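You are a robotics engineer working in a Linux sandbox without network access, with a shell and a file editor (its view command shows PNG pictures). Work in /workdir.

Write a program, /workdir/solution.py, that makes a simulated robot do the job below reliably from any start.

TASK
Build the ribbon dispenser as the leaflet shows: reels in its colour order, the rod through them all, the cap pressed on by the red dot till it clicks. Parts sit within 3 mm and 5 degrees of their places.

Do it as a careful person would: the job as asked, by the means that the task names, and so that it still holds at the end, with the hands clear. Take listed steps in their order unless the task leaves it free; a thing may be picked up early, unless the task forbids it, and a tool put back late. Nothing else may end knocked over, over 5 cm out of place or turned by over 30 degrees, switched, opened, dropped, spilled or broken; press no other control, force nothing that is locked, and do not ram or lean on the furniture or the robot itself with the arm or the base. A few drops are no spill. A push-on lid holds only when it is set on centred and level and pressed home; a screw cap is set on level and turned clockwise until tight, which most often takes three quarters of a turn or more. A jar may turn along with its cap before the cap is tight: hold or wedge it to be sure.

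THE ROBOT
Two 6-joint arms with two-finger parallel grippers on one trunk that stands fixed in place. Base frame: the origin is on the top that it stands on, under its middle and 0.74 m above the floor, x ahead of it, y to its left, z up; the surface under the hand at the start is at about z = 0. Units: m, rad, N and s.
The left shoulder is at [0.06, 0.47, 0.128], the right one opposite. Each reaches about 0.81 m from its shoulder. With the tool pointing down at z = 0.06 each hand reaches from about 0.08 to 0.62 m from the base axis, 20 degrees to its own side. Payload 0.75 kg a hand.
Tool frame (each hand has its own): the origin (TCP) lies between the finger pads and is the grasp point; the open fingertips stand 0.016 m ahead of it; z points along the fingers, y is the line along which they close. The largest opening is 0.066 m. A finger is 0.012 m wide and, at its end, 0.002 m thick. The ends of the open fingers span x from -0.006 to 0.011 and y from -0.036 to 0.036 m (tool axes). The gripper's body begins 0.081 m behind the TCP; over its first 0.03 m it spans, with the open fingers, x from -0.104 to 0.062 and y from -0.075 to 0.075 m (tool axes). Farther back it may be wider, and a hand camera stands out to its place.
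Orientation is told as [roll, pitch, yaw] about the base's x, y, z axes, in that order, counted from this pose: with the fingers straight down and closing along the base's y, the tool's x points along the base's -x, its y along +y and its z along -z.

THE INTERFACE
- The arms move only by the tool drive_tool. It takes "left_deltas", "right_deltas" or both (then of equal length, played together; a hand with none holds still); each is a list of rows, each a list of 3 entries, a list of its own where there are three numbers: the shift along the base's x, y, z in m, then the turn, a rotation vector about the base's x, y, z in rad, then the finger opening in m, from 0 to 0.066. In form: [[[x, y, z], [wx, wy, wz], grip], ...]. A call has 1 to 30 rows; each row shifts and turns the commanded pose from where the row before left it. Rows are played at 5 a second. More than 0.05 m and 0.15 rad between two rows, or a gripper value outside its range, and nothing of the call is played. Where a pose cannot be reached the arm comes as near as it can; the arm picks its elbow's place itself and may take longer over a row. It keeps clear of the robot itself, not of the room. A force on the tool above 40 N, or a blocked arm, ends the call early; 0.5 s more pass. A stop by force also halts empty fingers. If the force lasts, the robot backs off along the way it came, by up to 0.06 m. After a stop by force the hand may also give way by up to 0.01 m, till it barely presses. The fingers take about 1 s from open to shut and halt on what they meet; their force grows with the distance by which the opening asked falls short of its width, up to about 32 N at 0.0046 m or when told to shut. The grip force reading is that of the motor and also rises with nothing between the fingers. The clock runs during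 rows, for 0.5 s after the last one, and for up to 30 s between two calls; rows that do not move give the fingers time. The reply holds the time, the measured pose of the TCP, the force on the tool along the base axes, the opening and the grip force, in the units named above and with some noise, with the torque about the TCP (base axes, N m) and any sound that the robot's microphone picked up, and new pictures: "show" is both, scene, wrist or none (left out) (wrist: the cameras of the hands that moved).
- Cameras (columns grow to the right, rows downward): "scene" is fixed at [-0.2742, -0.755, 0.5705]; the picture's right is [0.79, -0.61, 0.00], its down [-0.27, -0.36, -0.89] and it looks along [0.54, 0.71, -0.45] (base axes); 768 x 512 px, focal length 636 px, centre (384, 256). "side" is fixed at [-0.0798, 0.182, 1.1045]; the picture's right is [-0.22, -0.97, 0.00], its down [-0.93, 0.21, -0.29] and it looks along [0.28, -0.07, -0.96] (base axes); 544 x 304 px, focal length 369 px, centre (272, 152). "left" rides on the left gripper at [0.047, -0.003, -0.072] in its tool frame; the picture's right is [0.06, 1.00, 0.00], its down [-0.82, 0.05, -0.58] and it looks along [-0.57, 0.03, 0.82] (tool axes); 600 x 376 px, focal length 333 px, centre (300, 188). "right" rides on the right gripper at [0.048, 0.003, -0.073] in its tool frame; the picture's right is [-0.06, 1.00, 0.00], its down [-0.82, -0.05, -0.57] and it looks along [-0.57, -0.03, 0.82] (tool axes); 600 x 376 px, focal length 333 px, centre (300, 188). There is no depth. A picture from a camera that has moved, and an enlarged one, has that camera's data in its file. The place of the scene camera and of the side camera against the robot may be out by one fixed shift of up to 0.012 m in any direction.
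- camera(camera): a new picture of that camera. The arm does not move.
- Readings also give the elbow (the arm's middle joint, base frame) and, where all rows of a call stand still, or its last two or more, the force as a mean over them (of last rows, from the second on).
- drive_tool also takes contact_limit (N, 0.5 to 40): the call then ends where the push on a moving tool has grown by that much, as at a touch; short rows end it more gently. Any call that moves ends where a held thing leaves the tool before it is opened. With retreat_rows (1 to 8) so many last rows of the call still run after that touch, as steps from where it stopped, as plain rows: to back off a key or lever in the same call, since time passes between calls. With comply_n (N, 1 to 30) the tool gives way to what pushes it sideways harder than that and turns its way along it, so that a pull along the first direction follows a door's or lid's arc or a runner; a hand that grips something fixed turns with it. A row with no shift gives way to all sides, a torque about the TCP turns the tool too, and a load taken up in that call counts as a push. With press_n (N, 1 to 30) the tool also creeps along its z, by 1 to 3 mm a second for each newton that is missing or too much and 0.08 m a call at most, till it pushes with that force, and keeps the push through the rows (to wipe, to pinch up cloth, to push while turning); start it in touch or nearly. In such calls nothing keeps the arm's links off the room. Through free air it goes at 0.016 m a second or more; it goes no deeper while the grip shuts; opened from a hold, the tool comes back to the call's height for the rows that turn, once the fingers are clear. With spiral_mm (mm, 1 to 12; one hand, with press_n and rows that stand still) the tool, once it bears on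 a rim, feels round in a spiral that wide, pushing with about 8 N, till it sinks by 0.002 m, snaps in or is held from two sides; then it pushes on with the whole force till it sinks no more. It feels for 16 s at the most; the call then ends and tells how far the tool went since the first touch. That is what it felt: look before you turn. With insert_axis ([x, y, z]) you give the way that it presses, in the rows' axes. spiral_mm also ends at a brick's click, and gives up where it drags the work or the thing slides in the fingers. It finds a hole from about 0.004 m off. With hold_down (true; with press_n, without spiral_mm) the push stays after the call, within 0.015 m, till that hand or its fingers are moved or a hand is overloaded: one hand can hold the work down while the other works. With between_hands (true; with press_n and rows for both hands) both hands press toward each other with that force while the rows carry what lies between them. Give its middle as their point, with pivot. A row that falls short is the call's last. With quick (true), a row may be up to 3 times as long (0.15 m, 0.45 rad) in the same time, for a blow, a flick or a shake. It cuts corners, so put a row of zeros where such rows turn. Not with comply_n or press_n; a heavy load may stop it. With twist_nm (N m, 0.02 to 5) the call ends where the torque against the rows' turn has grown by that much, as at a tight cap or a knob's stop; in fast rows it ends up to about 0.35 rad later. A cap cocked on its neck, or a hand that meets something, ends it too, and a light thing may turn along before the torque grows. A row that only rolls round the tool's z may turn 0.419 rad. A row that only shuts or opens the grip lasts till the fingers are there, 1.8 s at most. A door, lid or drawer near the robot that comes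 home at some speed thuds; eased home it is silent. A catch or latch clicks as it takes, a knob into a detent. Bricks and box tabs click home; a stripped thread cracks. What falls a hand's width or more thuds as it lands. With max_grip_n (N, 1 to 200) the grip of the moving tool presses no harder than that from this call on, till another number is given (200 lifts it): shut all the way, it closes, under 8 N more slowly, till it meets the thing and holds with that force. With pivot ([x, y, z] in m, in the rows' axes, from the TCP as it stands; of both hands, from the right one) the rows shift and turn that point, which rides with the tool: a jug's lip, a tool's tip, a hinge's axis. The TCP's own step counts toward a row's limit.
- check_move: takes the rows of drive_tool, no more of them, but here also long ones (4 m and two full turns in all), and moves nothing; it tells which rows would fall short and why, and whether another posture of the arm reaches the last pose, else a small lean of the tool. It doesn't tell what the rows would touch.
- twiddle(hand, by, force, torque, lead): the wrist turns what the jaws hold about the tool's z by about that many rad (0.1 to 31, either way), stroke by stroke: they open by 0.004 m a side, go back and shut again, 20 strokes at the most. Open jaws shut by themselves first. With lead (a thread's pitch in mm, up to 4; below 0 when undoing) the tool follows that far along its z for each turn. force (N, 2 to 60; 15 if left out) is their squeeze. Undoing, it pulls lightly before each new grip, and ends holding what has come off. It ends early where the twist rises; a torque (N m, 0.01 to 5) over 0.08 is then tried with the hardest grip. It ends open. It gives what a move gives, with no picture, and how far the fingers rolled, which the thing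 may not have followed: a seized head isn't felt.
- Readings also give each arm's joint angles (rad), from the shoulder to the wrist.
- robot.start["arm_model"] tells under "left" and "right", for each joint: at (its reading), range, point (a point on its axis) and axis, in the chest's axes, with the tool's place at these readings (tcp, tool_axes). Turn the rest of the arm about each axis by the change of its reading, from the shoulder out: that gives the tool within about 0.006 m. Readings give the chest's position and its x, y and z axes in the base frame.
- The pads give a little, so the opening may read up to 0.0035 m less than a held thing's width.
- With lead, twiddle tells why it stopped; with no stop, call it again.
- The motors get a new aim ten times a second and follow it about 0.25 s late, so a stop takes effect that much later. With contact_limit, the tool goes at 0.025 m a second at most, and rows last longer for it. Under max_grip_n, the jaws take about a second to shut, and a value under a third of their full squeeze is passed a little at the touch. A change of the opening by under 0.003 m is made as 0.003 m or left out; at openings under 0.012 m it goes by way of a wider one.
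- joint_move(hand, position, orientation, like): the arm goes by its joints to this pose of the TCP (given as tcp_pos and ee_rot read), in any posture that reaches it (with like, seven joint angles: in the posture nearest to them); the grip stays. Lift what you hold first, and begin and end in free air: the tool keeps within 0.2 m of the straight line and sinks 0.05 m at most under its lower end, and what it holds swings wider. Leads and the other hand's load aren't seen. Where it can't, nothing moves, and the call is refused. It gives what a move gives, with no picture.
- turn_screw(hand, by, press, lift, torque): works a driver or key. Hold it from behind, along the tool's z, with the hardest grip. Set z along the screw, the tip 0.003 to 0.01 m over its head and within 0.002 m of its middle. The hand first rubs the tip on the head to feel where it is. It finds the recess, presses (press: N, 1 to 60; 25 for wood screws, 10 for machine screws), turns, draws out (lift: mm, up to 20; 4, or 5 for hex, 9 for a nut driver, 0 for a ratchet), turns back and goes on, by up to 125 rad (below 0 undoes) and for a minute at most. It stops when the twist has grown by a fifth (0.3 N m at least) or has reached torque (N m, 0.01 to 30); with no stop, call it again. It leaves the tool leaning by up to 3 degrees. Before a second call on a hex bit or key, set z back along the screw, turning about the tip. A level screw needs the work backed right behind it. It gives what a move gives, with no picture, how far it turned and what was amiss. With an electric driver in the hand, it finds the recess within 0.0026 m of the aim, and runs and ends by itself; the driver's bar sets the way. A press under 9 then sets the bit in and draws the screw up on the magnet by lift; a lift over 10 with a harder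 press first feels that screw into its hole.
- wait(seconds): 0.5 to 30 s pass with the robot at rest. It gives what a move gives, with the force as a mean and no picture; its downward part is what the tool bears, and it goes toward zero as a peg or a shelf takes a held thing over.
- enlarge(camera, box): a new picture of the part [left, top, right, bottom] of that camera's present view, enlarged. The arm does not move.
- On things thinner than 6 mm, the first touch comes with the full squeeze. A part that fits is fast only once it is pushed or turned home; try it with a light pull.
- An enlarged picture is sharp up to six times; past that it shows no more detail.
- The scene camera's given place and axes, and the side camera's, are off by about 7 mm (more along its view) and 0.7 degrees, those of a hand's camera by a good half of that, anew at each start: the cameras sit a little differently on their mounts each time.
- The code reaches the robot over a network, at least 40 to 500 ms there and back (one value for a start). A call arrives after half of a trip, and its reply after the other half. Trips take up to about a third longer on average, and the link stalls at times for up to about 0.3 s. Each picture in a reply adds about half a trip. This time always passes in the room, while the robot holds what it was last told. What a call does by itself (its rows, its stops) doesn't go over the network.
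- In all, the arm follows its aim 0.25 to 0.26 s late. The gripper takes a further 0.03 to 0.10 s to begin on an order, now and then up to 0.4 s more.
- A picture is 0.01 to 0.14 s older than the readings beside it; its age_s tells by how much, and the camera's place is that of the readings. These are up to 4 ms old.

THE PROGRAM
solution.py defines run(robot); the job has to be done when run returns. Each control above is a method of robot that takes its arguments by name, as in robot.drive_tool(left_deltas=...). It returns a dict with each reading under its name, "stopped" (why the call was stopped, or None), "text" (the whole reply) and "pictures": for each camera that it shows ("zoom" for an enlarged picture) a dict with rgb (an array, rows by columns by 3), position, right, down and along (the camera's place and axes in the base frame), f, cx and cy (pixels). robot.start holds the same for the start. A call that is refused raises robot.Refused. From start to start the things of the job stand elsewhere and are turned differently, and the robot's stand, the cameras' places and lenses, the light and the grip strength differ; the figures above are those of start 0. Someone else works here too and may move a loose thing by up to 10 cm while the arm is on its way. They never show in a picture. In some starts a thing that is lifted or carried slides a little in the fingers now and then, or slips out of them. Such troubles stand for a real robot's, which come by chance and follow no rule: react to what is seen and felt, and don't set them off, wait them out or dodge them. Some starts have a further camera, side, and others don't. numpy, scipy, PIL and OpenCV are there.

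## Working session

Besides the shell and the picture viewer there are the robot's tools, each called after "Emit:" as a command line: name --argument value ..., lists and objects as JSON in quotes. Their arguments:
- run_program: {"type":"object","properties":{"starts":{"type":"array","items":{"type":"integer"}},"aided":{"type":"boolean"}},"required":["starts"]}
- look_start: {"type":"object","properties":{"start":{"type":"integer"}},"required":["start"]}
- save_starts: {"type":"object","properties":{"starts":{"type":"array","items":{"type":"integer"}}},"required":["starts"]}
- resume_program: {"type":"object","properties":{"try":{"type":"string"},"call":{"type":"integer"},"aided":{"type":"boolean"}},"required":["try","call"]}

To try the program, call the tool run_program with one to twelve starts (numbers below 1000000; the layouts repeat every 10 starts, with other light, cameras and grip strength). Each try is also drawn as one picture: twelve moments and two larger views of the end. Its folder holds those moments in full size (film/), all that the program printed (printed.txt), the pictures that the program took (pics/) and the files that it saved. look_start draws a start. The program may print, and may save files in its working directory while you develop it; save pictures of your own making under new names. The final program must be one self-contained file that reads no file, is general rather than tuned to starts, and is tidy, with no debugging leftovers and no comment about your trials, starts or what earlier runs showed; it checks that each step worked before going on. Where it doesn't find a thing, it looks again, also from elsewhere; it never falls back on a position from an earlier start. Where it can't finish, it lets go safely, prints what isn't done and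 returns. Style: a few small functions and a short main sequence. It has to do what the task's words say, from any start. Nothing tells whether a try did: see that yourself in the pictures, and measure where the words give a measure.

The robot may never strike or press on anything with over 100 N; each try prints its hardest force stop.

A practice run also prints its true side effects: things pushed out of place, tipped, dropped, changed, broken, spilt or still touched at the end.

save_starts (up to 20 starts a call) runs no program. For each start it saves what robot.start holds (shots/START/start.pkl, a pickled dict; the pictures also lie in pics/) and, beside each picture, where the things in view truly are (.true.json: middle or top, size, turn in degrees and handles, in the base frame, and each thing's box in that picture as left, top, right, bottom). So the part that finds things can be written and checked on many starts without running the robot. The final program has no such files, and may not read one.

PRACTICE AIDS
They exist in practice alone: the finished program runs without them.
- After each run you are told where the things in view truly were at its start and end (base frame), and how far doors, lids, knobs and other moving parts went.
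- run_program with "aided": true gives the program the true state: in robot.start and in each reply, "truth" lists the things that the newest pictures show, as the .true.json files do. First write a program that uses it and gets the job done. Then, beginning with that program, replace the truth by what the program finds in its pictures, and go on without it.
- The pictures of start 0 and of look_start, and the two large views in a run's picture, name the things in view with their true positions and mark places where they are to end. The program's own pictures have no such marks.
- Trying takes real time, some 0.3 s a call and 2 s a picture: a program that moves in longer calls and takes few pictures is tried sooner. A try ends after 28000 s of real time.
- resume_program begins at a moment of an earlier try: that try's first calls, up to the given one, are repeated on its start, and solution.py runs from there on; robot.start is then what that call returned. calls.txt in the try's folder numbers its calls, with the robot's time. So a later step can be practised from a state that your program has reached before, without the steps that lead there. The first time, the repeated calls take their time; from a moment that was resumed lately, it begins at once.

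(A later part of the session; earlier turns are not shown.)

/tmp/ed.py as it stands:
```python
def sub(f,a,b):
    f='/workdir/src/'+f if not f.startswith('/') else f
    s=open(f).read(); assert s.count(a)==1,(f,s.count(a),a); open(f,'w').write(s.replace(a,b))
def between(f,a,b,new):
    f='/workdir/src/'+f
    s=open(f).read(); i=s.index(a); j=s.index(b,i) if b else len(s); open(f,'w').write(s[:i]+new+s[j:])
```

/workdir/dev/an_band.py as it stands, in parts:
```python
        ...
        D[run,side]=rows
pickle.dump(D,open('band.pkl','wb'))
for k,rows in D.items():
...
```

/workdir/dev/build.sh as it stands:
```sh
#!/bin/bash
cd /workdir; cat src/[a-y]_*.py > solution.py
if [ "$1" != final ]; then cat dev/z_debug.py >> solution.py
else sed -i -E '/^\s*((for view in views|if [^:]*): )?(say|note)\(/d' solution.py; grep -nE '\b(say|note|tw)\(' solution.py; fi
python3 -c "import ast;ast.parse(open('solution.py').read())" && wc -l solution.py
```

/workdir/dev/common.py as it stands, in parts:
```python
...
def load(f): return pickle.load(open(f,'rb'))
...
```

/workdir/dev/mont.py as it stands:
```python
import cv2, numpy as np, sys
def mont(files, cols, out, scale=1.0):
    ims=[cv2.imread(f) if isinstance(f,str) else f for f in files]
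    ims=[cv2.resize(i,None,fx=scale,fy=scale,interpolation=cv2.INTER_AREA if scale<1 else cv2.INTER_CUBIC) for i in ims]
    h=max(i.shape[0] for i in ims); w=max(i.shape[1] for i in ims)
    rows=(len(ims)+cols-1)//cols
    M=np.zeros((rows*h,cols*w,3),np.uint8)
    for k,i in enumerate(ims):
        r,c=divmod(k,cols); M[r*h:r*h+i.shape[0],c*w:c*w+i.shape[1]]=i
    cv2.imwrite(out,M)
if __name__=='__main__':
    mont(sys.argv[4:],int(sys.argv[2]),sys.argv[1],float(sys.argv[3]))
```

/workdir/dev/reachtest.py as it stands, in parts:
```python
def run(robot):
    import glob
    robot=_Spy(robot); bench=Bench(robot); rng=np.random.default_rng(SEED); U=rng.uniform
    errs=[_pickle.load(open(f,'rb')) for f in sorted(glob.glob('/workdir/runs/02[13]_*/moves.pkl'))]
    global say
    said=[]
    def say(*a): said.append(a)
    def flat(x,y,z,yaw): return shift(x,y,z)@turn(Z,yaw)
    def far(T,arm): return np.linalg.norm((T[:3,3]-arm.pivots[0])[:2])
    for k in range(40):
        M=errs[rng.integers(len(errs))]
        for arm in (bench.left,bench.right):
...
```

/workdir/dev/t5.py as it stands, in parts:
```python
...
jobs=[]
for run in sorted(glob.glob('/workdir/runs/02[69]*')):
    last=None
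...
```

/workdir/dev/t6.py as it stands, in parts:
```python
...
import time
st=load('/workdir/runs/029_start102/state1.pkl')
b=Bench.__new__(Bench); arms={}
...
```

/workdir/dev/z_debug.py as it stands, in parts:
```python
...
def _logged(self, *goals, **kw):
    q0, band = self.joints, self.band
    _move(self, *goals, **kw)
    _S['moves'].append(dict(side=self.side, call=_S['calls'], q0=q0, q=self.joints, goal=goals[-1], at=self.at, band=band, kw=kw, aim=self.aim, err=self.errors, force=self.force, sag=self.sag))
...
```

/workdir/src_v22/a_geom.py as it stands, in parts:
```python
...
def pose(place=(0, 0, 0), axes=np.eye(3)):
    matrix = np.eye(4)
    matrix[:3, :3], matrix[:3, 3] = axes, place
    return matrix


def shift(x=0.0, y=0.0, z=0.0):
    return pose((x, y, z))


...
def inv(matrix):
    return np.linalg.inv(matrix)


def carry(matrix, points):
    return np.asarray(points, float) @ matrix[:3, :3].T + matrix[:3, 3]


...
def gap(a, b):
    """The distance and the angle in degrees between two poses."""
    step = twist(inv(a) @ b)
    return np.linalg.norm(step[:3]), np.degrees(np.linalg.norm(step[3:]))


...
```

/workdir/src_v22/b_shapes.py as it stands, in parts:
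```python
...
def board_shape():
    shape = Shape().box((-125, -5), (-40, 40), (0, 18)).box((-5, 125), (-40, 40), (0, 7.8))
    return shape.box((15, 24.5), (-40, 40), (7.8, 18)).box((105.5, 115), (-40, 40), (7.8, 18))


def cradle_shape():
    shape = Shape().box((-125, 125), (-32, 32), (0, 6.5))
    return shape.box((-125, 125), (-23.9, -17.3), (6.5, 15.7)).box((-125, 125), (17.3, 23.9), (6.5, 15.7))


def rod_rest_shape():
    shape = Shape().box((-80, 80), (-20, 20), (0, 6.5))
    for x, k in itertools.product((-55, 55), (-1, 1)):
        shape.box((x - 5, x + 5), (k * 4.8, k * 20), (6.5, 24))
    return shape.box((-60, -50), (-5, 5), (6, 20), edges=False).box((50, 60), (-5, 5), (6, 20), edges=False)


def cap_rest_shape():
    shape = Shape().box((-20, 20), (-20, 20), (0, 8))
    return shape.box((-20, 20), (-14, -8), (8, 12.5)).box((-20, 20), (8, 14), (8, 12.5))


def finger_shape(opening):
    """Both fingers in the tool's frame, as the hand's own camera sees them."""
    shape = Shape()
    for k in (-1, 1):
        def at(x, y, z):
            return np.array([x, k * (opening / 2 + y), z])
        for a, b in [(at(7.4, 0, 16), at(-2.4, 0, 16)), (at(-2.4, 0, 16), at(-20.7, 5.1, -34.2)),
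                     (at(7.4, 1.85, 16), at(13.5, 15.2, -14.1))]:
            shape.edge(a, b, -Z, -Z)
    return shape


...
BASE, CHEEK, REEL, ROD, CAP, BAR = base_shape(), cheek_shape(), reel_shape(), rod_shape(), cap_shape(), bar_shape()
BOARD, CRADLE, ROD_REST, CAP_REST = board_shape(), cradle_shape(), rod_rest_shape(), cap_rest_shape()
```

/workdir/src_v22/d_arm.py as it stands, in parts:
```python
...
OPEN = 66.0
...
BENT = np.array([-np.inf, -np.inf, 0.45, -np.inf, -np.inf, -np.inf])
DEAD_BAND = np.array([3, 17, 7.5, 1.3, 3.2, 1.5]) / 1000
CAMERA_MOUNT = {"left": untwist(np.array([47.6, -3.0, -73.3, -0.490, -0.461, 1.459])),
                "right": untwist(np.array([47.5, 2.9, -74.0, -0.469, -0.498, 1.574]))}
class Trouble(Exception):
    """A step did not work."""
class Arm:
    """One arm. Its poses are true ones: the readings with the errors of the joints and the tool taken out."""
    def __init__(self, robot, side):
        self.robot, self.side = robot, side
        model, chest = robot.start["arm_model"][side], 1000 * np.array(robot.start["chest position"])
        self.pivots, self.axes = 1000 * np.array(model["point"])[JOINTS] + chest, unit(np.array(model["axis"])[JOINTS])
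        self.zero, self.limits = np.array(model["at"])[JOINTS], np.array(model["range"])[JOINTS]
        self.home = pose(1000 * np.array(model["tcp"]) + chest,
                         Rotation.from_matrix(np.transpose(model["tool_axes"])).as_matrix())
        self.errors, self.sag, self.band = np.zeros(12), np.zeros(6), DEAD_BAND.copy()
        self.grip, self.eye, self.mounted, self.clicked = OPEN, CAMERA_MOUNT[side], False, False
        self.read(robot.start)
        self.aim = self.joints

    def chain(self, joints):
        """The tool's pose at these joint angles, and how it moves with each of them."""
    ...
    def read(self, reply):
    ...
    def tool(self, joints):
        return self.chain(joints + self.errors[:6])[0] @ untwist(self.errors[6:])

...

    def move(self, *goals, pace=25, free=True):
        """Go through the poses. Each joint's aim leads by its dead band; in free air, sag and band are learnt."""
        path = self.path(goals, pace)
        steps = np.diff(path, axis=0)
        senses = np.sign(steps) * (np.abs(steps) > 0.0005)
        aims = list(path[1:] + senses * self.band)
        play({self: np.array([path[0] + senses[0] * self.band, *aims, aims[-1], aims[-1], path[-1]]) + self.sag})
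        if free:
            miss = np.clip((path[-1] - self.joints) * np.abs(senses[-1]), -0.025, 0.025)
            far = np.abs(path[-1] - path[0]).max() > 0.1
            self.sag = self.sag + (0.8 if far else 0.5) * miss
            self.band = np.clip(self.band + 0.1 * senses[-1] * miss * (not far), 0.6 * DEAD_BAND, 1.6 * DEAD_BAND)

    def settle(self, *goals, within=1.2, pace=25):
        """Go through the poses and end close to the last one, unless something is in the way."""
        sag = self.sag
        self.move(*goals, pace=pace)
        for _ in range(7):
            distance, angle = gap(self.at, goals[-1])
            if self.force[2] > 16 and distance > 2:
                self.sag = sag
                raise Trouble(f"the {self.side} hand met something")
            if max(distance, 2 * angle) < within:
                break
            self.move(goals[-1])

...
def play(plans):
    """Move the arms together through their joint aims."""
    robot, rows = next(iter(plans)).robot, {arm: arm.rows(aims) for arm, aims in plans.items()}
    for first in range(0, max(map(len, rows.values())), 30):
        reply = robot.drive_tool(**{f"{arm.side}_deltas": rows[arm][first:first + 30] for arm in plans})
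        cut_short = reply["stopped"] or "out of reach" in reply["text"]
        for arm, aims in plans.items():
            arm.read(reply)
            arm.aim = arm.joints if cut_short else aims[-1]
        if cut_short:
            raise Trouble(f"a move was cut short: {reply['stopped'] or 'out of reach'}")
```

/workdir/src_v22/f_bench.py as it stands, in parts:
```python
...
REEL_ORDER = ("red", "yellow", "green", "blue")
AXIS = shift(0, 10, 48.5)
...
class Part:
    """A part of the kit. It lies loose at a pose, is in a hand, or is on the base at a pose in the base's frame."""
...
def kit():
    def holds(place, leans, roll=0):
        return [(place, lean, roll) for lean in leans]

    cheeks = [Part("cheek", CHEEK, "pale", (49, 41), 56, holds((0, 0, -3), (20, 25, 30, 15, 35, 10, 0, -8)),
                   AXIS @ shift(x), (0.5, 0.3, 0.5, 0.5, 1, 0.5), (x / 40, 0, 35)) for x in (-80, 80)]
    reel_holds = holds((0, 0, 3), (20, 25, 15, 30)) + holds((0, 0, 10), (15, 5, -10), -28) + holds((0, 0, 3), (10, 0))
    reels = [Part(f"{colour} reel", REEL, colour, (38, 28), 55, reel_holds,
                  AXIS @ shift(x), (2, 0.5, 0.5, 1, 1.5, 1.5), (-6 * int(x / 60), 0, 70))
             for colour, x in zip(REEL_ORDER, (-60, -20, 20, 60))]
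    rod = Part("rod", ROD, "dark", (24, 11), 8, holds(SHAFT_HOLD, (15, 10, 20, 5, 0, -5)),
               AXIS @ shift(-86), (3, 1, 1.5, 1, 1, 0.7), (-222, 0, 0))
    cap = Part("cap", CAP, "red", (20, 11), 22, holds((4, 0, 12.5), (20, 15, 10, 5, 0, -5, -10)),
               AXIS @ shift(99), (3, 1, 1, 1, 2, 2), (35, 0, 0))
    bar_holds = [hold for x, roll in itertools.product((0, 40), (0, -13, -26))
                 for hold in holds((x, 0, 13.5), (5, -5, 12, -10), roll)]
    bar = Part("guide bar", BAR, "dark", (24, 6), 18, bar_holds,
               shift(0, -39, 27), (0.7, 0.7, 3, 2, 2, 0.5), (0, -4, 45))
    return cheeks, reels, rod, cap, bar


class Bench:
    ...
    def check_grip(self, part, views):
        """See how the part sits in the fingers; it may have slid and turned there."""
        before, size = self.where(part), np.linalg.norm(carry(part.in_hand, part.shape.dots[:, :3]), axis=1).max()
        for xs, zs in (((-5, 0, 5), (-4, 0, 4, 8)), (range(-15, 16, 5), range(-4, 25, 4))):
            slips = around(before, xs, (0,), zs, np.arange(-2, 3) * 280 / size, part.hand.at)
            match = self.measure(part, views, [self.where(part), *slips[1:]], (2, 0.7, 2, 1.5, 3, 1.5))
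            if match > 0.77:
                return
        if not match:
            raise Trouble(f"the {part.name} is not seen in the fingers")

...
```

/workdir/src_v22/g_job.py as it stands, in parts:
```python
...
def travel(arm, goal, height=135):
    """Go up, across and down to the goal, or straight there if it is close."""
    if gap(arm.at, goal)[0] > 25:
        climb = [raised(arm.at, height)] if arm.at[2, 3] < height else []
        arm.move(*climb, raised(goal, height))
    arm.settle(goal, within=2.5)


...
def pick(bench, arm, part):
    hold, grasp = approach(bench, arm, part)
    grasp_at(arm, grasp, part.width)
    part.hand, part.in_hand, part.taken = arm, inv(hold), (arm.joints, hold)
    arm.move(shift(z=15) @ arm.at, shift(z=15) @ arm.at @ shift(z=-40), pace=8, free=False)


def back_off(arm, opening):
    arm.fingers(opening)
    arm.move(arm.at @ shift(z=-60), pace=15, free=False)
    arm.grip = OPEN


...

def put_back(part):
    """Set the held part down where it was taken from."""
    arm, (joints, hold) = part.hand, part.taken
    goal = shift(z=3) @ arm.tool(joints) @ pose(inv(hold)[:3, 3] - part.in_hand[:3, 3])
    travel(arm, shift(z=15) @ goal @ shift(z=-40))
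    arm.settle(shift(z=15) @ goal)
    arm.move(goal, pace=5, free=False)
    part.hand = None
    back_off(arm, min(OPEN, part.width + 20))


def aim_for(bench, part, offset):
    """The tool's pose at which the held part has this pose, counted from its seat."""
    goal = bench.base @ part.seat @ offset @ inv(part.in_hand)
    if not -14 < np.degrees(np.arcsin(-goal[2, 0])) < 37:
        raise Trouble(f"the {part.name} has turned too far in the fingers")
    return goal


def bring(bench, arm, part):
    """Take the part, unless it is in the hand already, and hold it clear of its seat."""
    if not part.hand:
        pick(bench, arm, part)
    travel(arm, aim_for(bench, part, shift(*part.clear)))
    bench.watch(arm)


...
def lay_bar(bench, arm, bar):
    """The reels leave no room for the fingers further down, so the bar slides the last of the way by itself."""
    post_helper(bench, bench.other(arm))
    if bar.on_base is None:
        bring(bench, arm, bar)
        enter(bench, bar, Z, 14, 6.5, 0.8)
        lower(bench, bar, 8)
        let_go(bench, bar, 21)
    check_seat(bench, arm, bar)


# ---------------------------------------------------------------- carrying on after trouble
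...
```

View /workdir/dev/m1.png

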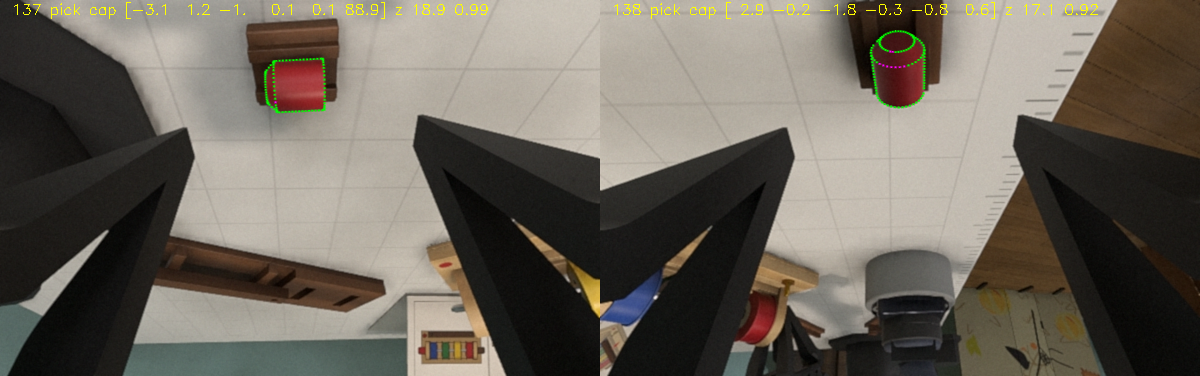

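```bash
cd /workdir; python3 - <<'E'
import glob,re
for d in sorted(glob.glob('runs/02[69]*')+glob.glob('runs/033*')):
    L=[l for l in open(d+'/log.txt') if ' learn ' in l]; n=0; s=[]
    for a,b in zip(L,L[1:]):
        if a.split('chi')[0]==b.split('chi')[0]:
            c=float(b.split('chi')[1]); s.append(f"{a.split()[0][1:]}{a.split()[4][0]}:{float(a.split('chi')[1]):.0f}/{c:.0f}")
    print(d[5:],len(L),*s)
E
grep -A16 "STEP 8" runs/033_start213/log.txt | cut -c1-200
```

```text
026_start40 72
026_start41 58
026_start42 86 c48r:70/22 c75r:27/1 c162l:31/1 c336r:30/3 c373l:30/11
026_start43 65 c413r:42/38
026_start44 70 c321r:27/26
026_start45 65
026_start47 57
026_start48 69
026_start49 69
026_start50 61
026_start51 63
026_start52 65
029_start102 60
029_start106 68 c306r:28/9 c307l:28/5 c416r:48/47
029_start108 63
033_start104 60
033_start106 62
033_start108 92 c470r:30/14 c528r:31/1
033_start110 77
033_start111 43 c92l:52/47 c95l:45/41 c260l:4247/23 c332l:288/1 c337l:180/1 c345l:195/1
033_start112 70
033_start115 52
033_start117 71
033_start118 63
033_start119 71
033_start128 95 c419r:31/15 c426r:28/1 c449r:40/33
033_start213 78 c437r:29/18 c453r:30/26
[c318 t676 p159] STEP 8 call 318
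[c321 t691 p160] #135 cap ['CAP 0.89/36 [ 0.   0.   0.   0.  -0.5  0.4]']
[c322 t691 p160] hold (4, 0, 12.5) 20 0 margin 10
[c326 t701 p164] #136 pick cap [  0.   -4.   -1.1  -0.1  -0.4 -90.4] z 18.9 ['CAP 0.86/67 [-1.  10.   7.9  0.2 -0.4 -0.4]']
[c327 t701 p164] hold (4, 0, 12.5) 20 0 margin 10
[c331 t716 p164] #137 pick cap [ 0.9 -0.9 -1.8 -0.3 -0.4  0.1] z 17.1 ['CAP 0.94/86 [ 0.9 -0.9 -1.8 -0.3 -0.4  0.1]']
[c346 t743 p164] grip 26.7 [ 2.69 -0.82  1.9   0.12  0.48 -0.01]
[c346 t743 p164] TROUBLE cap the fingers did not get hold
[c351 t750 p164] hold (4, 0, 12.5) 20 0 margin 10
[c356 t757 p164] #138 pick cap [-1.8  0.2  0.1 -0.2 -0.2  0.3] z 17.2 ['CAP 0.92/85 [-1.8  0.2  0.1 -0.2 -0.2  0.3]']
[c362 t769 p164] grip 21.1 [ 0.21  0.25  0.22  0.06 -0.08  0.11]
[c368 t782 p165] #139 sight [ 0.4  1.1  0.2  0.2 -0.3 -0.2] ['BASE 0.67/3 [ 0.6  0.3  0.1  0.3 -0.2 -0.1]', 'CHEEK 1.00/14', 'CHEEK 0.98/81', 'REEL 0.97/87', 'REEL 0.96/124', 'REEL 0.97/140', 'REEL 0.
[c368 t782 p165]    learn right [ 0.07  1.27 -0.2  -0.18 -0.19 -0.22] chi 2.38
[c368 t782 p165] #140 measure cap [-0.2  0.1  0.6 -0.1  1.9 -0.5] ['CAP 0.96/86 [-0.2  0.1  0.6 -0.1  1.9 -0.5]']
[c368 t782 p165]    truth reel rod est-true [ 1.8  -1.9  -0.68] yaw 29.0 tilt 90 est pitch -0.37
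[c368 t782 p165]    truth red rod cap est-true [ 1.27 -4.5   0.15] yaw -177.0 tilt 91 est pitch -1.53
[c371 t786 p165] #141 sight [-0.2  0.1  0.8  0.3  0.3  0.1] ['BASE 0.97/61 [ 0.3  0.2  0.2  0.3 -0.1 -0.1]', 'CHEEK 0.99/23', 'CHEEK 0.98/66', 'REEL 0.94/107', 'REEL 0.98/139', 'REEL 0.99/157', 'REEL 
```

```bash
cd /workdir/dev; cat > t7.py <<'E'
from common import *
import matplotlib; matplotlib.use('Agg'); import matplotlib.pyplot as plt
D=[[] for _ in range(6)]
for k,d in enumerate(sorted(glob.glob('/workdir/runs/02[69]*')+glob.glob('/workdir/runs/033*'))):
    M=load(d+'/moves.pkl'); st=load(d+'/state1.pkl')
    for side in ('left','right'):
        a=Arm.__new__(Arm); a.__dict__.update(st['arms'][side])
        S=[m for m in M if m['side']==side]; R=[]
        for p,m in zip(S,S[1:]):
            end=m['aim']-p['sag']; s=np.sign(end-m['q0'])*(np.abs(end-m['q0'])>0.0005)
            u=m['q']-m['aim']-s*m['band']; R.append((m,s,u,np.abs(m['q']-m['q0'])))
        for (m1,s1,u1,d1),(m2,s2,u2,d2) in zip(R,R[1:]):
            if m2['call']-m1['call']==1 and gap(m1['goal'],m2['goal'])[0]<0.1 and m2['kw'].get('free',True):
                w=a.chain(m2['q'])[0]; wr=carry(w,[0,0,-200]); r=np.linalg.norm((wr-a.pivots[0])[:2])
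                for j in range(6):
                    if s1[j]*s2[j]<0 and d1[j]>0.002 and d2[j]>0.002: D[j].append((r,-(u1[j]-u2[j])/2*s1[j]*1e3,k,m2['q'][1],m2['q'][2],m2['q'][4]))
pickle.dump(D,open('band.pkl','wb'))
fig,ax=plt.subplots(2,3,figsize=(15,8))
for j,a in enumerate(ax.flat):
    d=np.array(D[j]); a.scatter(d[:,0],d[:,1],c=d[:,2],s=6,cmap='tab20'); a.set_title(f'joint {j}'); a.axhline(DEAD_BAND[j]*1e3); a.grid()
plt.tight_layout(); plt.savefig('m1.png',dpi=90)
E
python3 t7.py
```

```text
Traceback (most recent call last):
  File "/workdir/dev/t7.py", line 2, in <module>
    import matplotlib; matplotlib.use('Agg'); import matplotlib.pyplot as plt
    ^^^^^^^^^^^^^^^^^
ModuleNotFoundError: No module named 'matplotlib'
```

View /workdir/dev/m1.png

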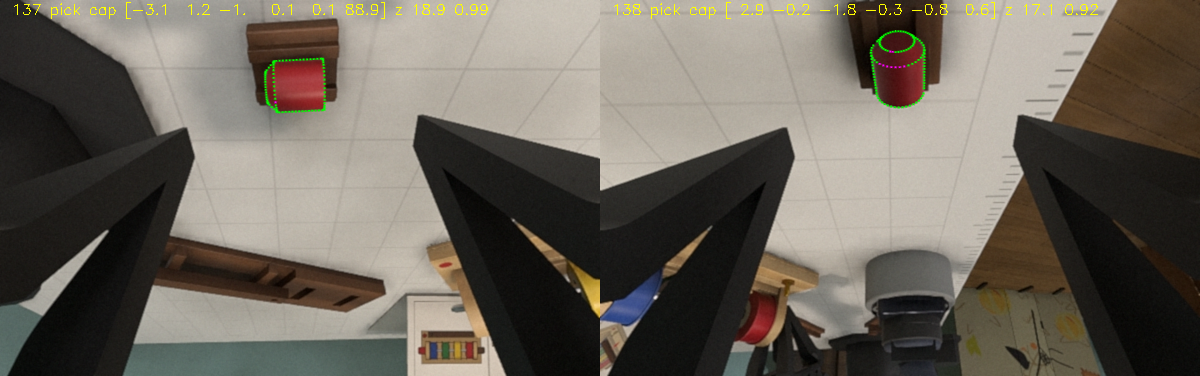

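```bash
cd /workdir/dev; sed -i '/matplotlib/d; /^fig,ax/,$d' t7.py; cat >> t7.py <<'E'
for j in range(6):
    d=np.array(D[j]); out=[]
    for lo,hi in ((0,150),(150,200),(200,250),(250,300),(300,350),(350,400),(400,450),(450,600)):
        x=d[(d[:,0]>=lo)&(d[:,0]<hi),1]
        if len(x)>3: out.append(f'{lo}: {np.median(x):.1f}±{np.subtract(*np.percentile(x,[84,16]))/2:.1f}({len(x)})')
    print(j,DEAD_BAND[j]*1e3,' | '.join(out))
d=np.array(D[1])
for k in np.unique(d[:,2]):
    x=d[d[:,2]==k]; print(int(k),*[f'{lo}:{np.median(x[(x[:,0]>=lo)&(x[:,0]<hi),1]):.0f}' for lo,hi in ((0,200),(200,300),(300,400),(400,600)) if ((x[:,0]>=lo)&(x[:,0]<hi)).any()],end='; ')
E
python3 t7.py
```

```text
0 3.0 0: 1.2±2.1(31) | 150: 1.6±1.6(224) | 200: 1.6±1.3(197) | 250: 1.6±1.2(195) | 300: 1.7±1.2(91) | 350: 2.1±0.9(52) | 400: 2.0±0.7(52) | 450: 1.9±0.7(100)
1 17.0 0: 11.9±2.3(27) | 150: 11.7±2.0(213) | 200: 12.7±2.0(184) | 250: 13.8±1.8(225) | 300: 15.6±1.6(72) | 350: 17.1±1.7(62) | 400: 17.8±1.1(21) | 450: 18.0±1.5(22)
2 7.5 0: 7.0±1.3(53) | 150: 6.5±1.5(227) | 200: 6.6±1.5(270) | 250: 6.4±1.6(207) | 300: 6.0±1.3(131) | 350: 5.8±2.0(106) | 400: 5.8±1.7(121) | 450: 4.7±2.2(284)
3 1.3 0: 0.0±1.8(28) | 150: 0.9±1.8(177) | 200: 0.6±2.4(154) | 250: 0.4±1.9(151) | 300: 0.4±2.4(106) | 350: 0.3±1.9(47) | 400: -0.2±1.3(76) | 450: 0.1±1.1(143)
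4 3.2 0: 2.1±0.8(17) | 150: 2.6±1.3(184) | 200: 2.7±1.5(141) | 250: 2.5±1.6(98) | 300: 1.8±1.8(105) | 350: 2.2±1.3(79) | 400: 2.2±1.6(127) | 450: 1.2±2.1(269)
5 1.5 0: -0.8±3.7(35) | 150: 0.6±3.0(180) | 200: 0.4±3.0(168) | 250: 0.7±2.9(198) | 300: 0.4±2.5(111) | 350: 1.0±2.6(70) | 400: 0.1±2.0(84) | 450: 0.2±1.3(161)
0 0:10 200:12 300:15 400:19; 1 0:12 200:15 300:16 400:19; 2 0:12 200:13 300:18 400:18; 3 0:11 200:14 300:17 400:18; 4 0:12 200:14 300:16 400:19; 5 0:11 200:12 300:17 400:18; 6 0:10 200:12 300:15 400:15; 7 0:13 200:13 400:16; 8 0:13 200:13 300:18 400:20; 9 0:10 200:12 300:15; 10 0:13 200:15 300:16 400:20; 11 0:13 200:15 300:17; 12 0:11 200:14 400:18; 13 0:13 200:12 300:14 400:19; 14 0:11 200:14 300:17 400:19; 15 0:13 200:15 300:16; 16 0:10 200:11 300:14 400:18; 17 0:13 200:14 300:17; 18 0:11 200:11 300:14; 19 0:13 200:13 300:15 400:17; 20 0:13 200:13 300:17 400:18; 21 0:12 200:13 300:16 400:15; 22 0:11 200:12 300:13 400:18; 23 0:12 200:14 300:17; 24 0:12 200:13 400:17; 25 0:12 200:14 300:18; 26 0:11 200:13 300:15 400:24; 
```

```bash
cd /workdir/dev; cat > t7.py <<'E'
from common import *
D=[[] for _ in range(6)]; B=[]
for k,d in enumerate(sorted(glob.glob('/workdir/runs/02[69]*')+glob.glob('/workdir/runs/033*'))):
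    M=load(d+'/moves.pkl'); st=load(d+'/state1.pkl')
    for side in ('left','right'):
        a=Arm.__new__(Arm); a.__dict__.update(st['arms'][side])
        S=[m for m in M if m['side']==side]; R=[]
        for p,m in zip(S,S[1:]):
            end=m['aim']-p['sag']; s=np.sign(end-m['q0'])*(np.abs(end-m['q0'])>0.0005)
            u=m['q']-m['aim']-s*m['band']; R.append((m,s,u,np.abs(m['q']-m['q0']),np.abs(end-m['q0']))); B.append(m['band']*1e3)
        for (m1,s1,u1,d1,e1),(m2,s2,u2,d2,e2) in zip(R,R[1:]):
            if gap(m1['goal'],m2['goal'])[0]<26 and m2['kw'].get('free',True) and m1['kw'].get('free',True) and gap(m1['goal'],m2['goal'])[1]<5:
                w=a.chain(m2['q'])[0]; wr=carry(w,[0,0,-200]); r=np.linalg.norm((wr-a.pivots[0])[:2])
                for j in range(6):
                    if s1[j]*s2[j]<0 and d1[j]>0.001 and d2[j]>0.001 and e1[j]<0.08: D[j].append((r,-(u1[j]-u2[j])/2*s1[j]*1e3,gap(m1['goal'],m2['goal'])[0],m2['band'][j]*1e3,e2[j]*1e3))
print(np.percentile(B,[5,25,50,75,95],axis=0))
for j in range(6):
  for name,sel in (('same',lambda d:d[:,2]<0.1),('diff',lambda d:d[:,2]>2)):
    d=np.array(D[j]); d=d[sel(d)]; out=[]
    for lo,hi in ((0,200),(200,300),(300,400),(400,600)):
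        x=d[(d[:,0]>=lo)&(d[:,0]<hi)]
        if len(x)>3: out.append(f'{lo}: {np.median(x[:,1]):.1f}±{np.subtract(*np.percentile(x[:,1],[84,16]))/2:.1f} cmd {np.median(x[:,3]):.1f}({len(x)})')
    print(j,name,' | '.join(out))
E
python3 t7.py
```

```text
[[ 1.8  12.74  5.09  0.78  1.92  0.9 ]
 [ 2.25 15.14  6.29  1.22  2.55  1.33]
 [ 2.72 16.48  7.13  1.61  3.27  1.85]
 [ 3.17 17.87  7.96  2.01  4.16  2.34]
 [ 3.95 20.24  9.84  2.08  5.12  2.4 ]]
0 same 0: 1.5±1.7 cmd 2.6(187) | 200: 1.6±1.2 cmd 2.6(271) | 300: 1.7±1.0 cmd 2.6(126) | 400: 2.0±0.7 cmd 2.9(224)
0 diff 0: 1.8±2.2 cmd 2.5(43) | 200: 2.1±1.3 cmd 2.5(69) | 300: 2.2±1.0 cmd 2.8(49) | 400: 2.4±1.0 cmd 2.7(46)
1 same 0: 11.7±2.0 cmd 16.1(207) | 200: 13.5±2.2 cmd 16.3(257) | 300: 16.3±1.8 cmd 18.3(126) | 400: 17.7±1.6 cmd 18.4(73)
1 diff 0: 13.2±1.9 cmd 15.1(16) | 200: 13.4±2.0 cmd 14.1(26) | 300: 16.2±1.6 cmd 16.7(18) | 400: 18.1±1.7 cmd 16.8(21)
2 same 0: 6.6±1.4 cmd 7.8(206) | 200: 6.3±1.4 cmd 7.9(338) | 300: 5.8±1.3 cmd 7.3(211) | 400: 5.2±2.1 cmd 6.4(416)
2 diff 0: 6.2±1.5 cmd 7.7(55) | 200: 6.4±1.9 cmd 7.7(56) | 300: 7.3±2.0 cmd 7.1(23) | 400: 6.7±2.3 cmd 7.1(61)
3 same 0: 0.6±2.0 cmd 1.4(179) | 200: 0.1±2.2 cmd 1.5(240) | 300: 0.6±2.0 cmd 1.3(155) | 400: 0.3±1.2 cmd 1.3(288)
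3 diff 0: 1.2±2.3 cmd 1.6(48) | 200: 0.8±2.5 cmd 1.4(79) | 300: 0.9±2.5 cmd 1.3(72) | 400: 1.3±1.9 cmd 1.7(79)
4 same 0: 2.0±1.2 cmd 3.6(91) | 200: 2.4±1.6 cmd 3.4(156) | 300: 2.1±1.5 cmd 3.2(140) | 400: 1.6±1.9 cmd 2.6(396)
4 diff 0: 3.2±2.5 cmd 2.8(12) | 200: 3.1±1.7 cmd 3.3(54) | 300: 3.1±2.0 cmd 3.9(40) | 400: 3.2±2.4 cmd 3.5(64)
5 same 0: 0.4±3.3 cmd 1.5(187) | 200: 0.2±3.2 cmd 1.6(267) | 300: 0.5±2.8 cmd 1.4(151) | 400: 0.6±1.7 cmd 1.6(298)
5 diff 0: 0.5±3.4 cmd 2.1(66) | 200: 1.2±3.7 cmd 1.6(109) | 300: 1.3±3.1 cmd 1.4(77) | 400: 1.0±2.5 cmd 1.9(66)
```

```bash
cd /workdir; python3 - <<'E'
exec(open('/tmp/ed.py').read())
sub('d_arm.py','''DEAD_BAND = np.array([3, 17, 7.5, 1.3, 3.2, 1.5]) / 1000
''','')
sub('d_arm.py','''        self.errors, self.sag, self.band = np.zeros(12), np.zeros(6), DEAD_BAND.copy()
''','''        self.errors, self.sag = np.zeros(12), np.zeros(6)
''')
between('d_arm.py','''    def move(self''','''    def settle(''','''    def dead_band(self, at):
        """By how much each joint's aim must lead to beat its friction, which grows with the shoulder's load."""
        reach = np.linalg.norm((carry(at, -200 * Z) - self.pivots[0])[:2])
        return np.array([2.1, np.interp(reach, (200, 400), (12.3, 17.8)), 6.4, 0.9, 2.7, 0.9]) / 1000

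    def move(self, *goals, pace=25, free=True):
        """Go through the poses. In free air, what is left of the way goes into the sag."""
        path = self.path(goals, pace)
        steps = np.diff(path, axis=0)
        senses = np.sign(steps) * (np.abs(steps) > 0.0005)
        leads = senses * self.dead_band(goals[-1])
        aims = [path[0] + leads[0], *(path[1:] + leads)]
        play({self: np.array([*aims, aims[-1], aims[-1], path[-1]]) + self.sag})
        if free:
            miss = np.clip((path[-1] - self.joints) * np.abs(senses[-1]), -0.025, 0.025)
            self.sag = self.sag + (0.8 if np.abs(path[-1] - path[0]).max() > 0.1 else 0.5) * miss

''')
sub('d_arm.py','arm.aim = arm.joints if cut_short else aims[-1]','arm.aim = arm.joints + arm.sag if cut_short else aims[-1]')
sub('/workdir/dev/z_debug.py','q0, band = self.joints, self.band','q0, band = self.joints, self.dead_band(goals[-1])')
# reels
between('f_bench.py','''    reel_holds = holds(''','''    rod = Part(''','''    reels = [Part(f"{colour} reel", REEL, colour, (38, 28), 55,
                  holds((inward, 0, 3), (20, 25, 15, 30)) + holds((inward, 0, 10), (15, 5, -10), -28)
                  + holds((inward, 0, 3), (10, 0)), AXIS @ shift(x), (2, 0.5, 0.5, 1, 1.5, 1.5), (2 * inward, 0, 70))
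             for colour, x, inward in zip(REEL_ORDER, (-60, -20, 20, 60), (3, 0, 0, -3))]
''')
sub('f_bench.py','''(2, 0.7, 2, 1.5, 3, 1.5))
            if match''','''(2, 0.7, 2, roll, 3, 1.5))
            if match''')
sub('f_bench.py','''        for xs, zs in (((-5''','''        roll = 1.5 if part.shape is CHEEK else 0.05
        for xs, zs in (((-5''')
sub('g_job.py','''        raise Trouble(f"the {part.name} has turned too far in the fingers")
''','''        raise Trouble(f"the {part.name} has turned too far in the fingers")
    pad = carry(inv(part.in_hand), PAD)
    if part.shape is REEL and np.any((pad[:, 2] < 8) & (pad[:, 0] * np.sign(part.clear[0]) < -12)):
        raise Trouble(f"the {part.name} has slid so far that the fingers would catch the cheek")
''')
sub('b_shapes.py','''BOARD, CRADLE,''','''PAD = np.linspace([(-2.4, 0, 16), (7.4, 0, 16)], [(-13.7, 0, -15), (13.7, 0, -15)], 12).reshape(-1, 3)
BOARD, CRADLE,''')
between('g_job.py','def put_back(','def aim_for(','''def put_back(part, along=0):
    """Set the held part down where it was taken from, or this far along its length from there."""
    arm, (joints, hold) = part.hand, part.taken
    aside = pose(along * part.pose[:3, 0])
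    goal = shift(z=3) @ aside @ arm.tool(joints) @ pose(inv(hold)[:3, 3] - part.in_hand[:3, 3])
    travel(arm, shift(z=15) @ goal @ shift(z=-40))
    arm.settle(shift(z=15) @ goal)
    arm.move(goal, pace=5, free=False)
    part.hand, part.pose = None, aside @ part.pose
    back_off(arm, min(OPEN, part.width + 20))


''')
sub('g_job.py','''    if bar.on_base is None:
        bring(bench, arm, bar)
''','''    if bar.on_base is None:
        if not bar.hand:
            pick(bench, arm, bar)
        if arm.opening > bar.width + 0.3:
            put_back(bar, along=-90)
            raise Trouble("the guide bar was gripped askew, and now lies where the hand can stand upright")
        bring(bench, arm, bar)
''')
E
grep -n "CRADLE\|CAP_REST\|cradle_shape\|cap_rest" src/*.py; dev/build.sh
```

```text
src/b_shapes.py:56:def cradle_shape():
src/b_shapes.py:68:def cap_rest_shape():
src/b_shapes.py:98:BOARD, CRADLE, ROD_REST, CAP_REST = board_shape(), cradle_shape(), rod_rest_shape(), cap_rest_shape()
1413 solution.py
```

```bash
cd /workdir; python3 - <<'E'
exec(open('/tmp/ed.py').read())
between('b_shapes.py','def cradle_shape():','def rod_rest_shape():','')
between('b_shapes.py','def cap_rest_shape():','def finger_shape(','')
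sub('b_shapes.py','''BOARD, CRADLE, ROD_REST, CAP_REST = board_shape(), cradle_shape(), rod_rest_shape(), cap_rest_shape()
''','')
sub('b_shapes.py','''PAD = np''','''BOARD, ROD_REST = board_shape(), rod_rest_shape()
PAD = np''')
E
dev/build.sh; cp -r src src_v23
```

```text
1403 solution.py
```

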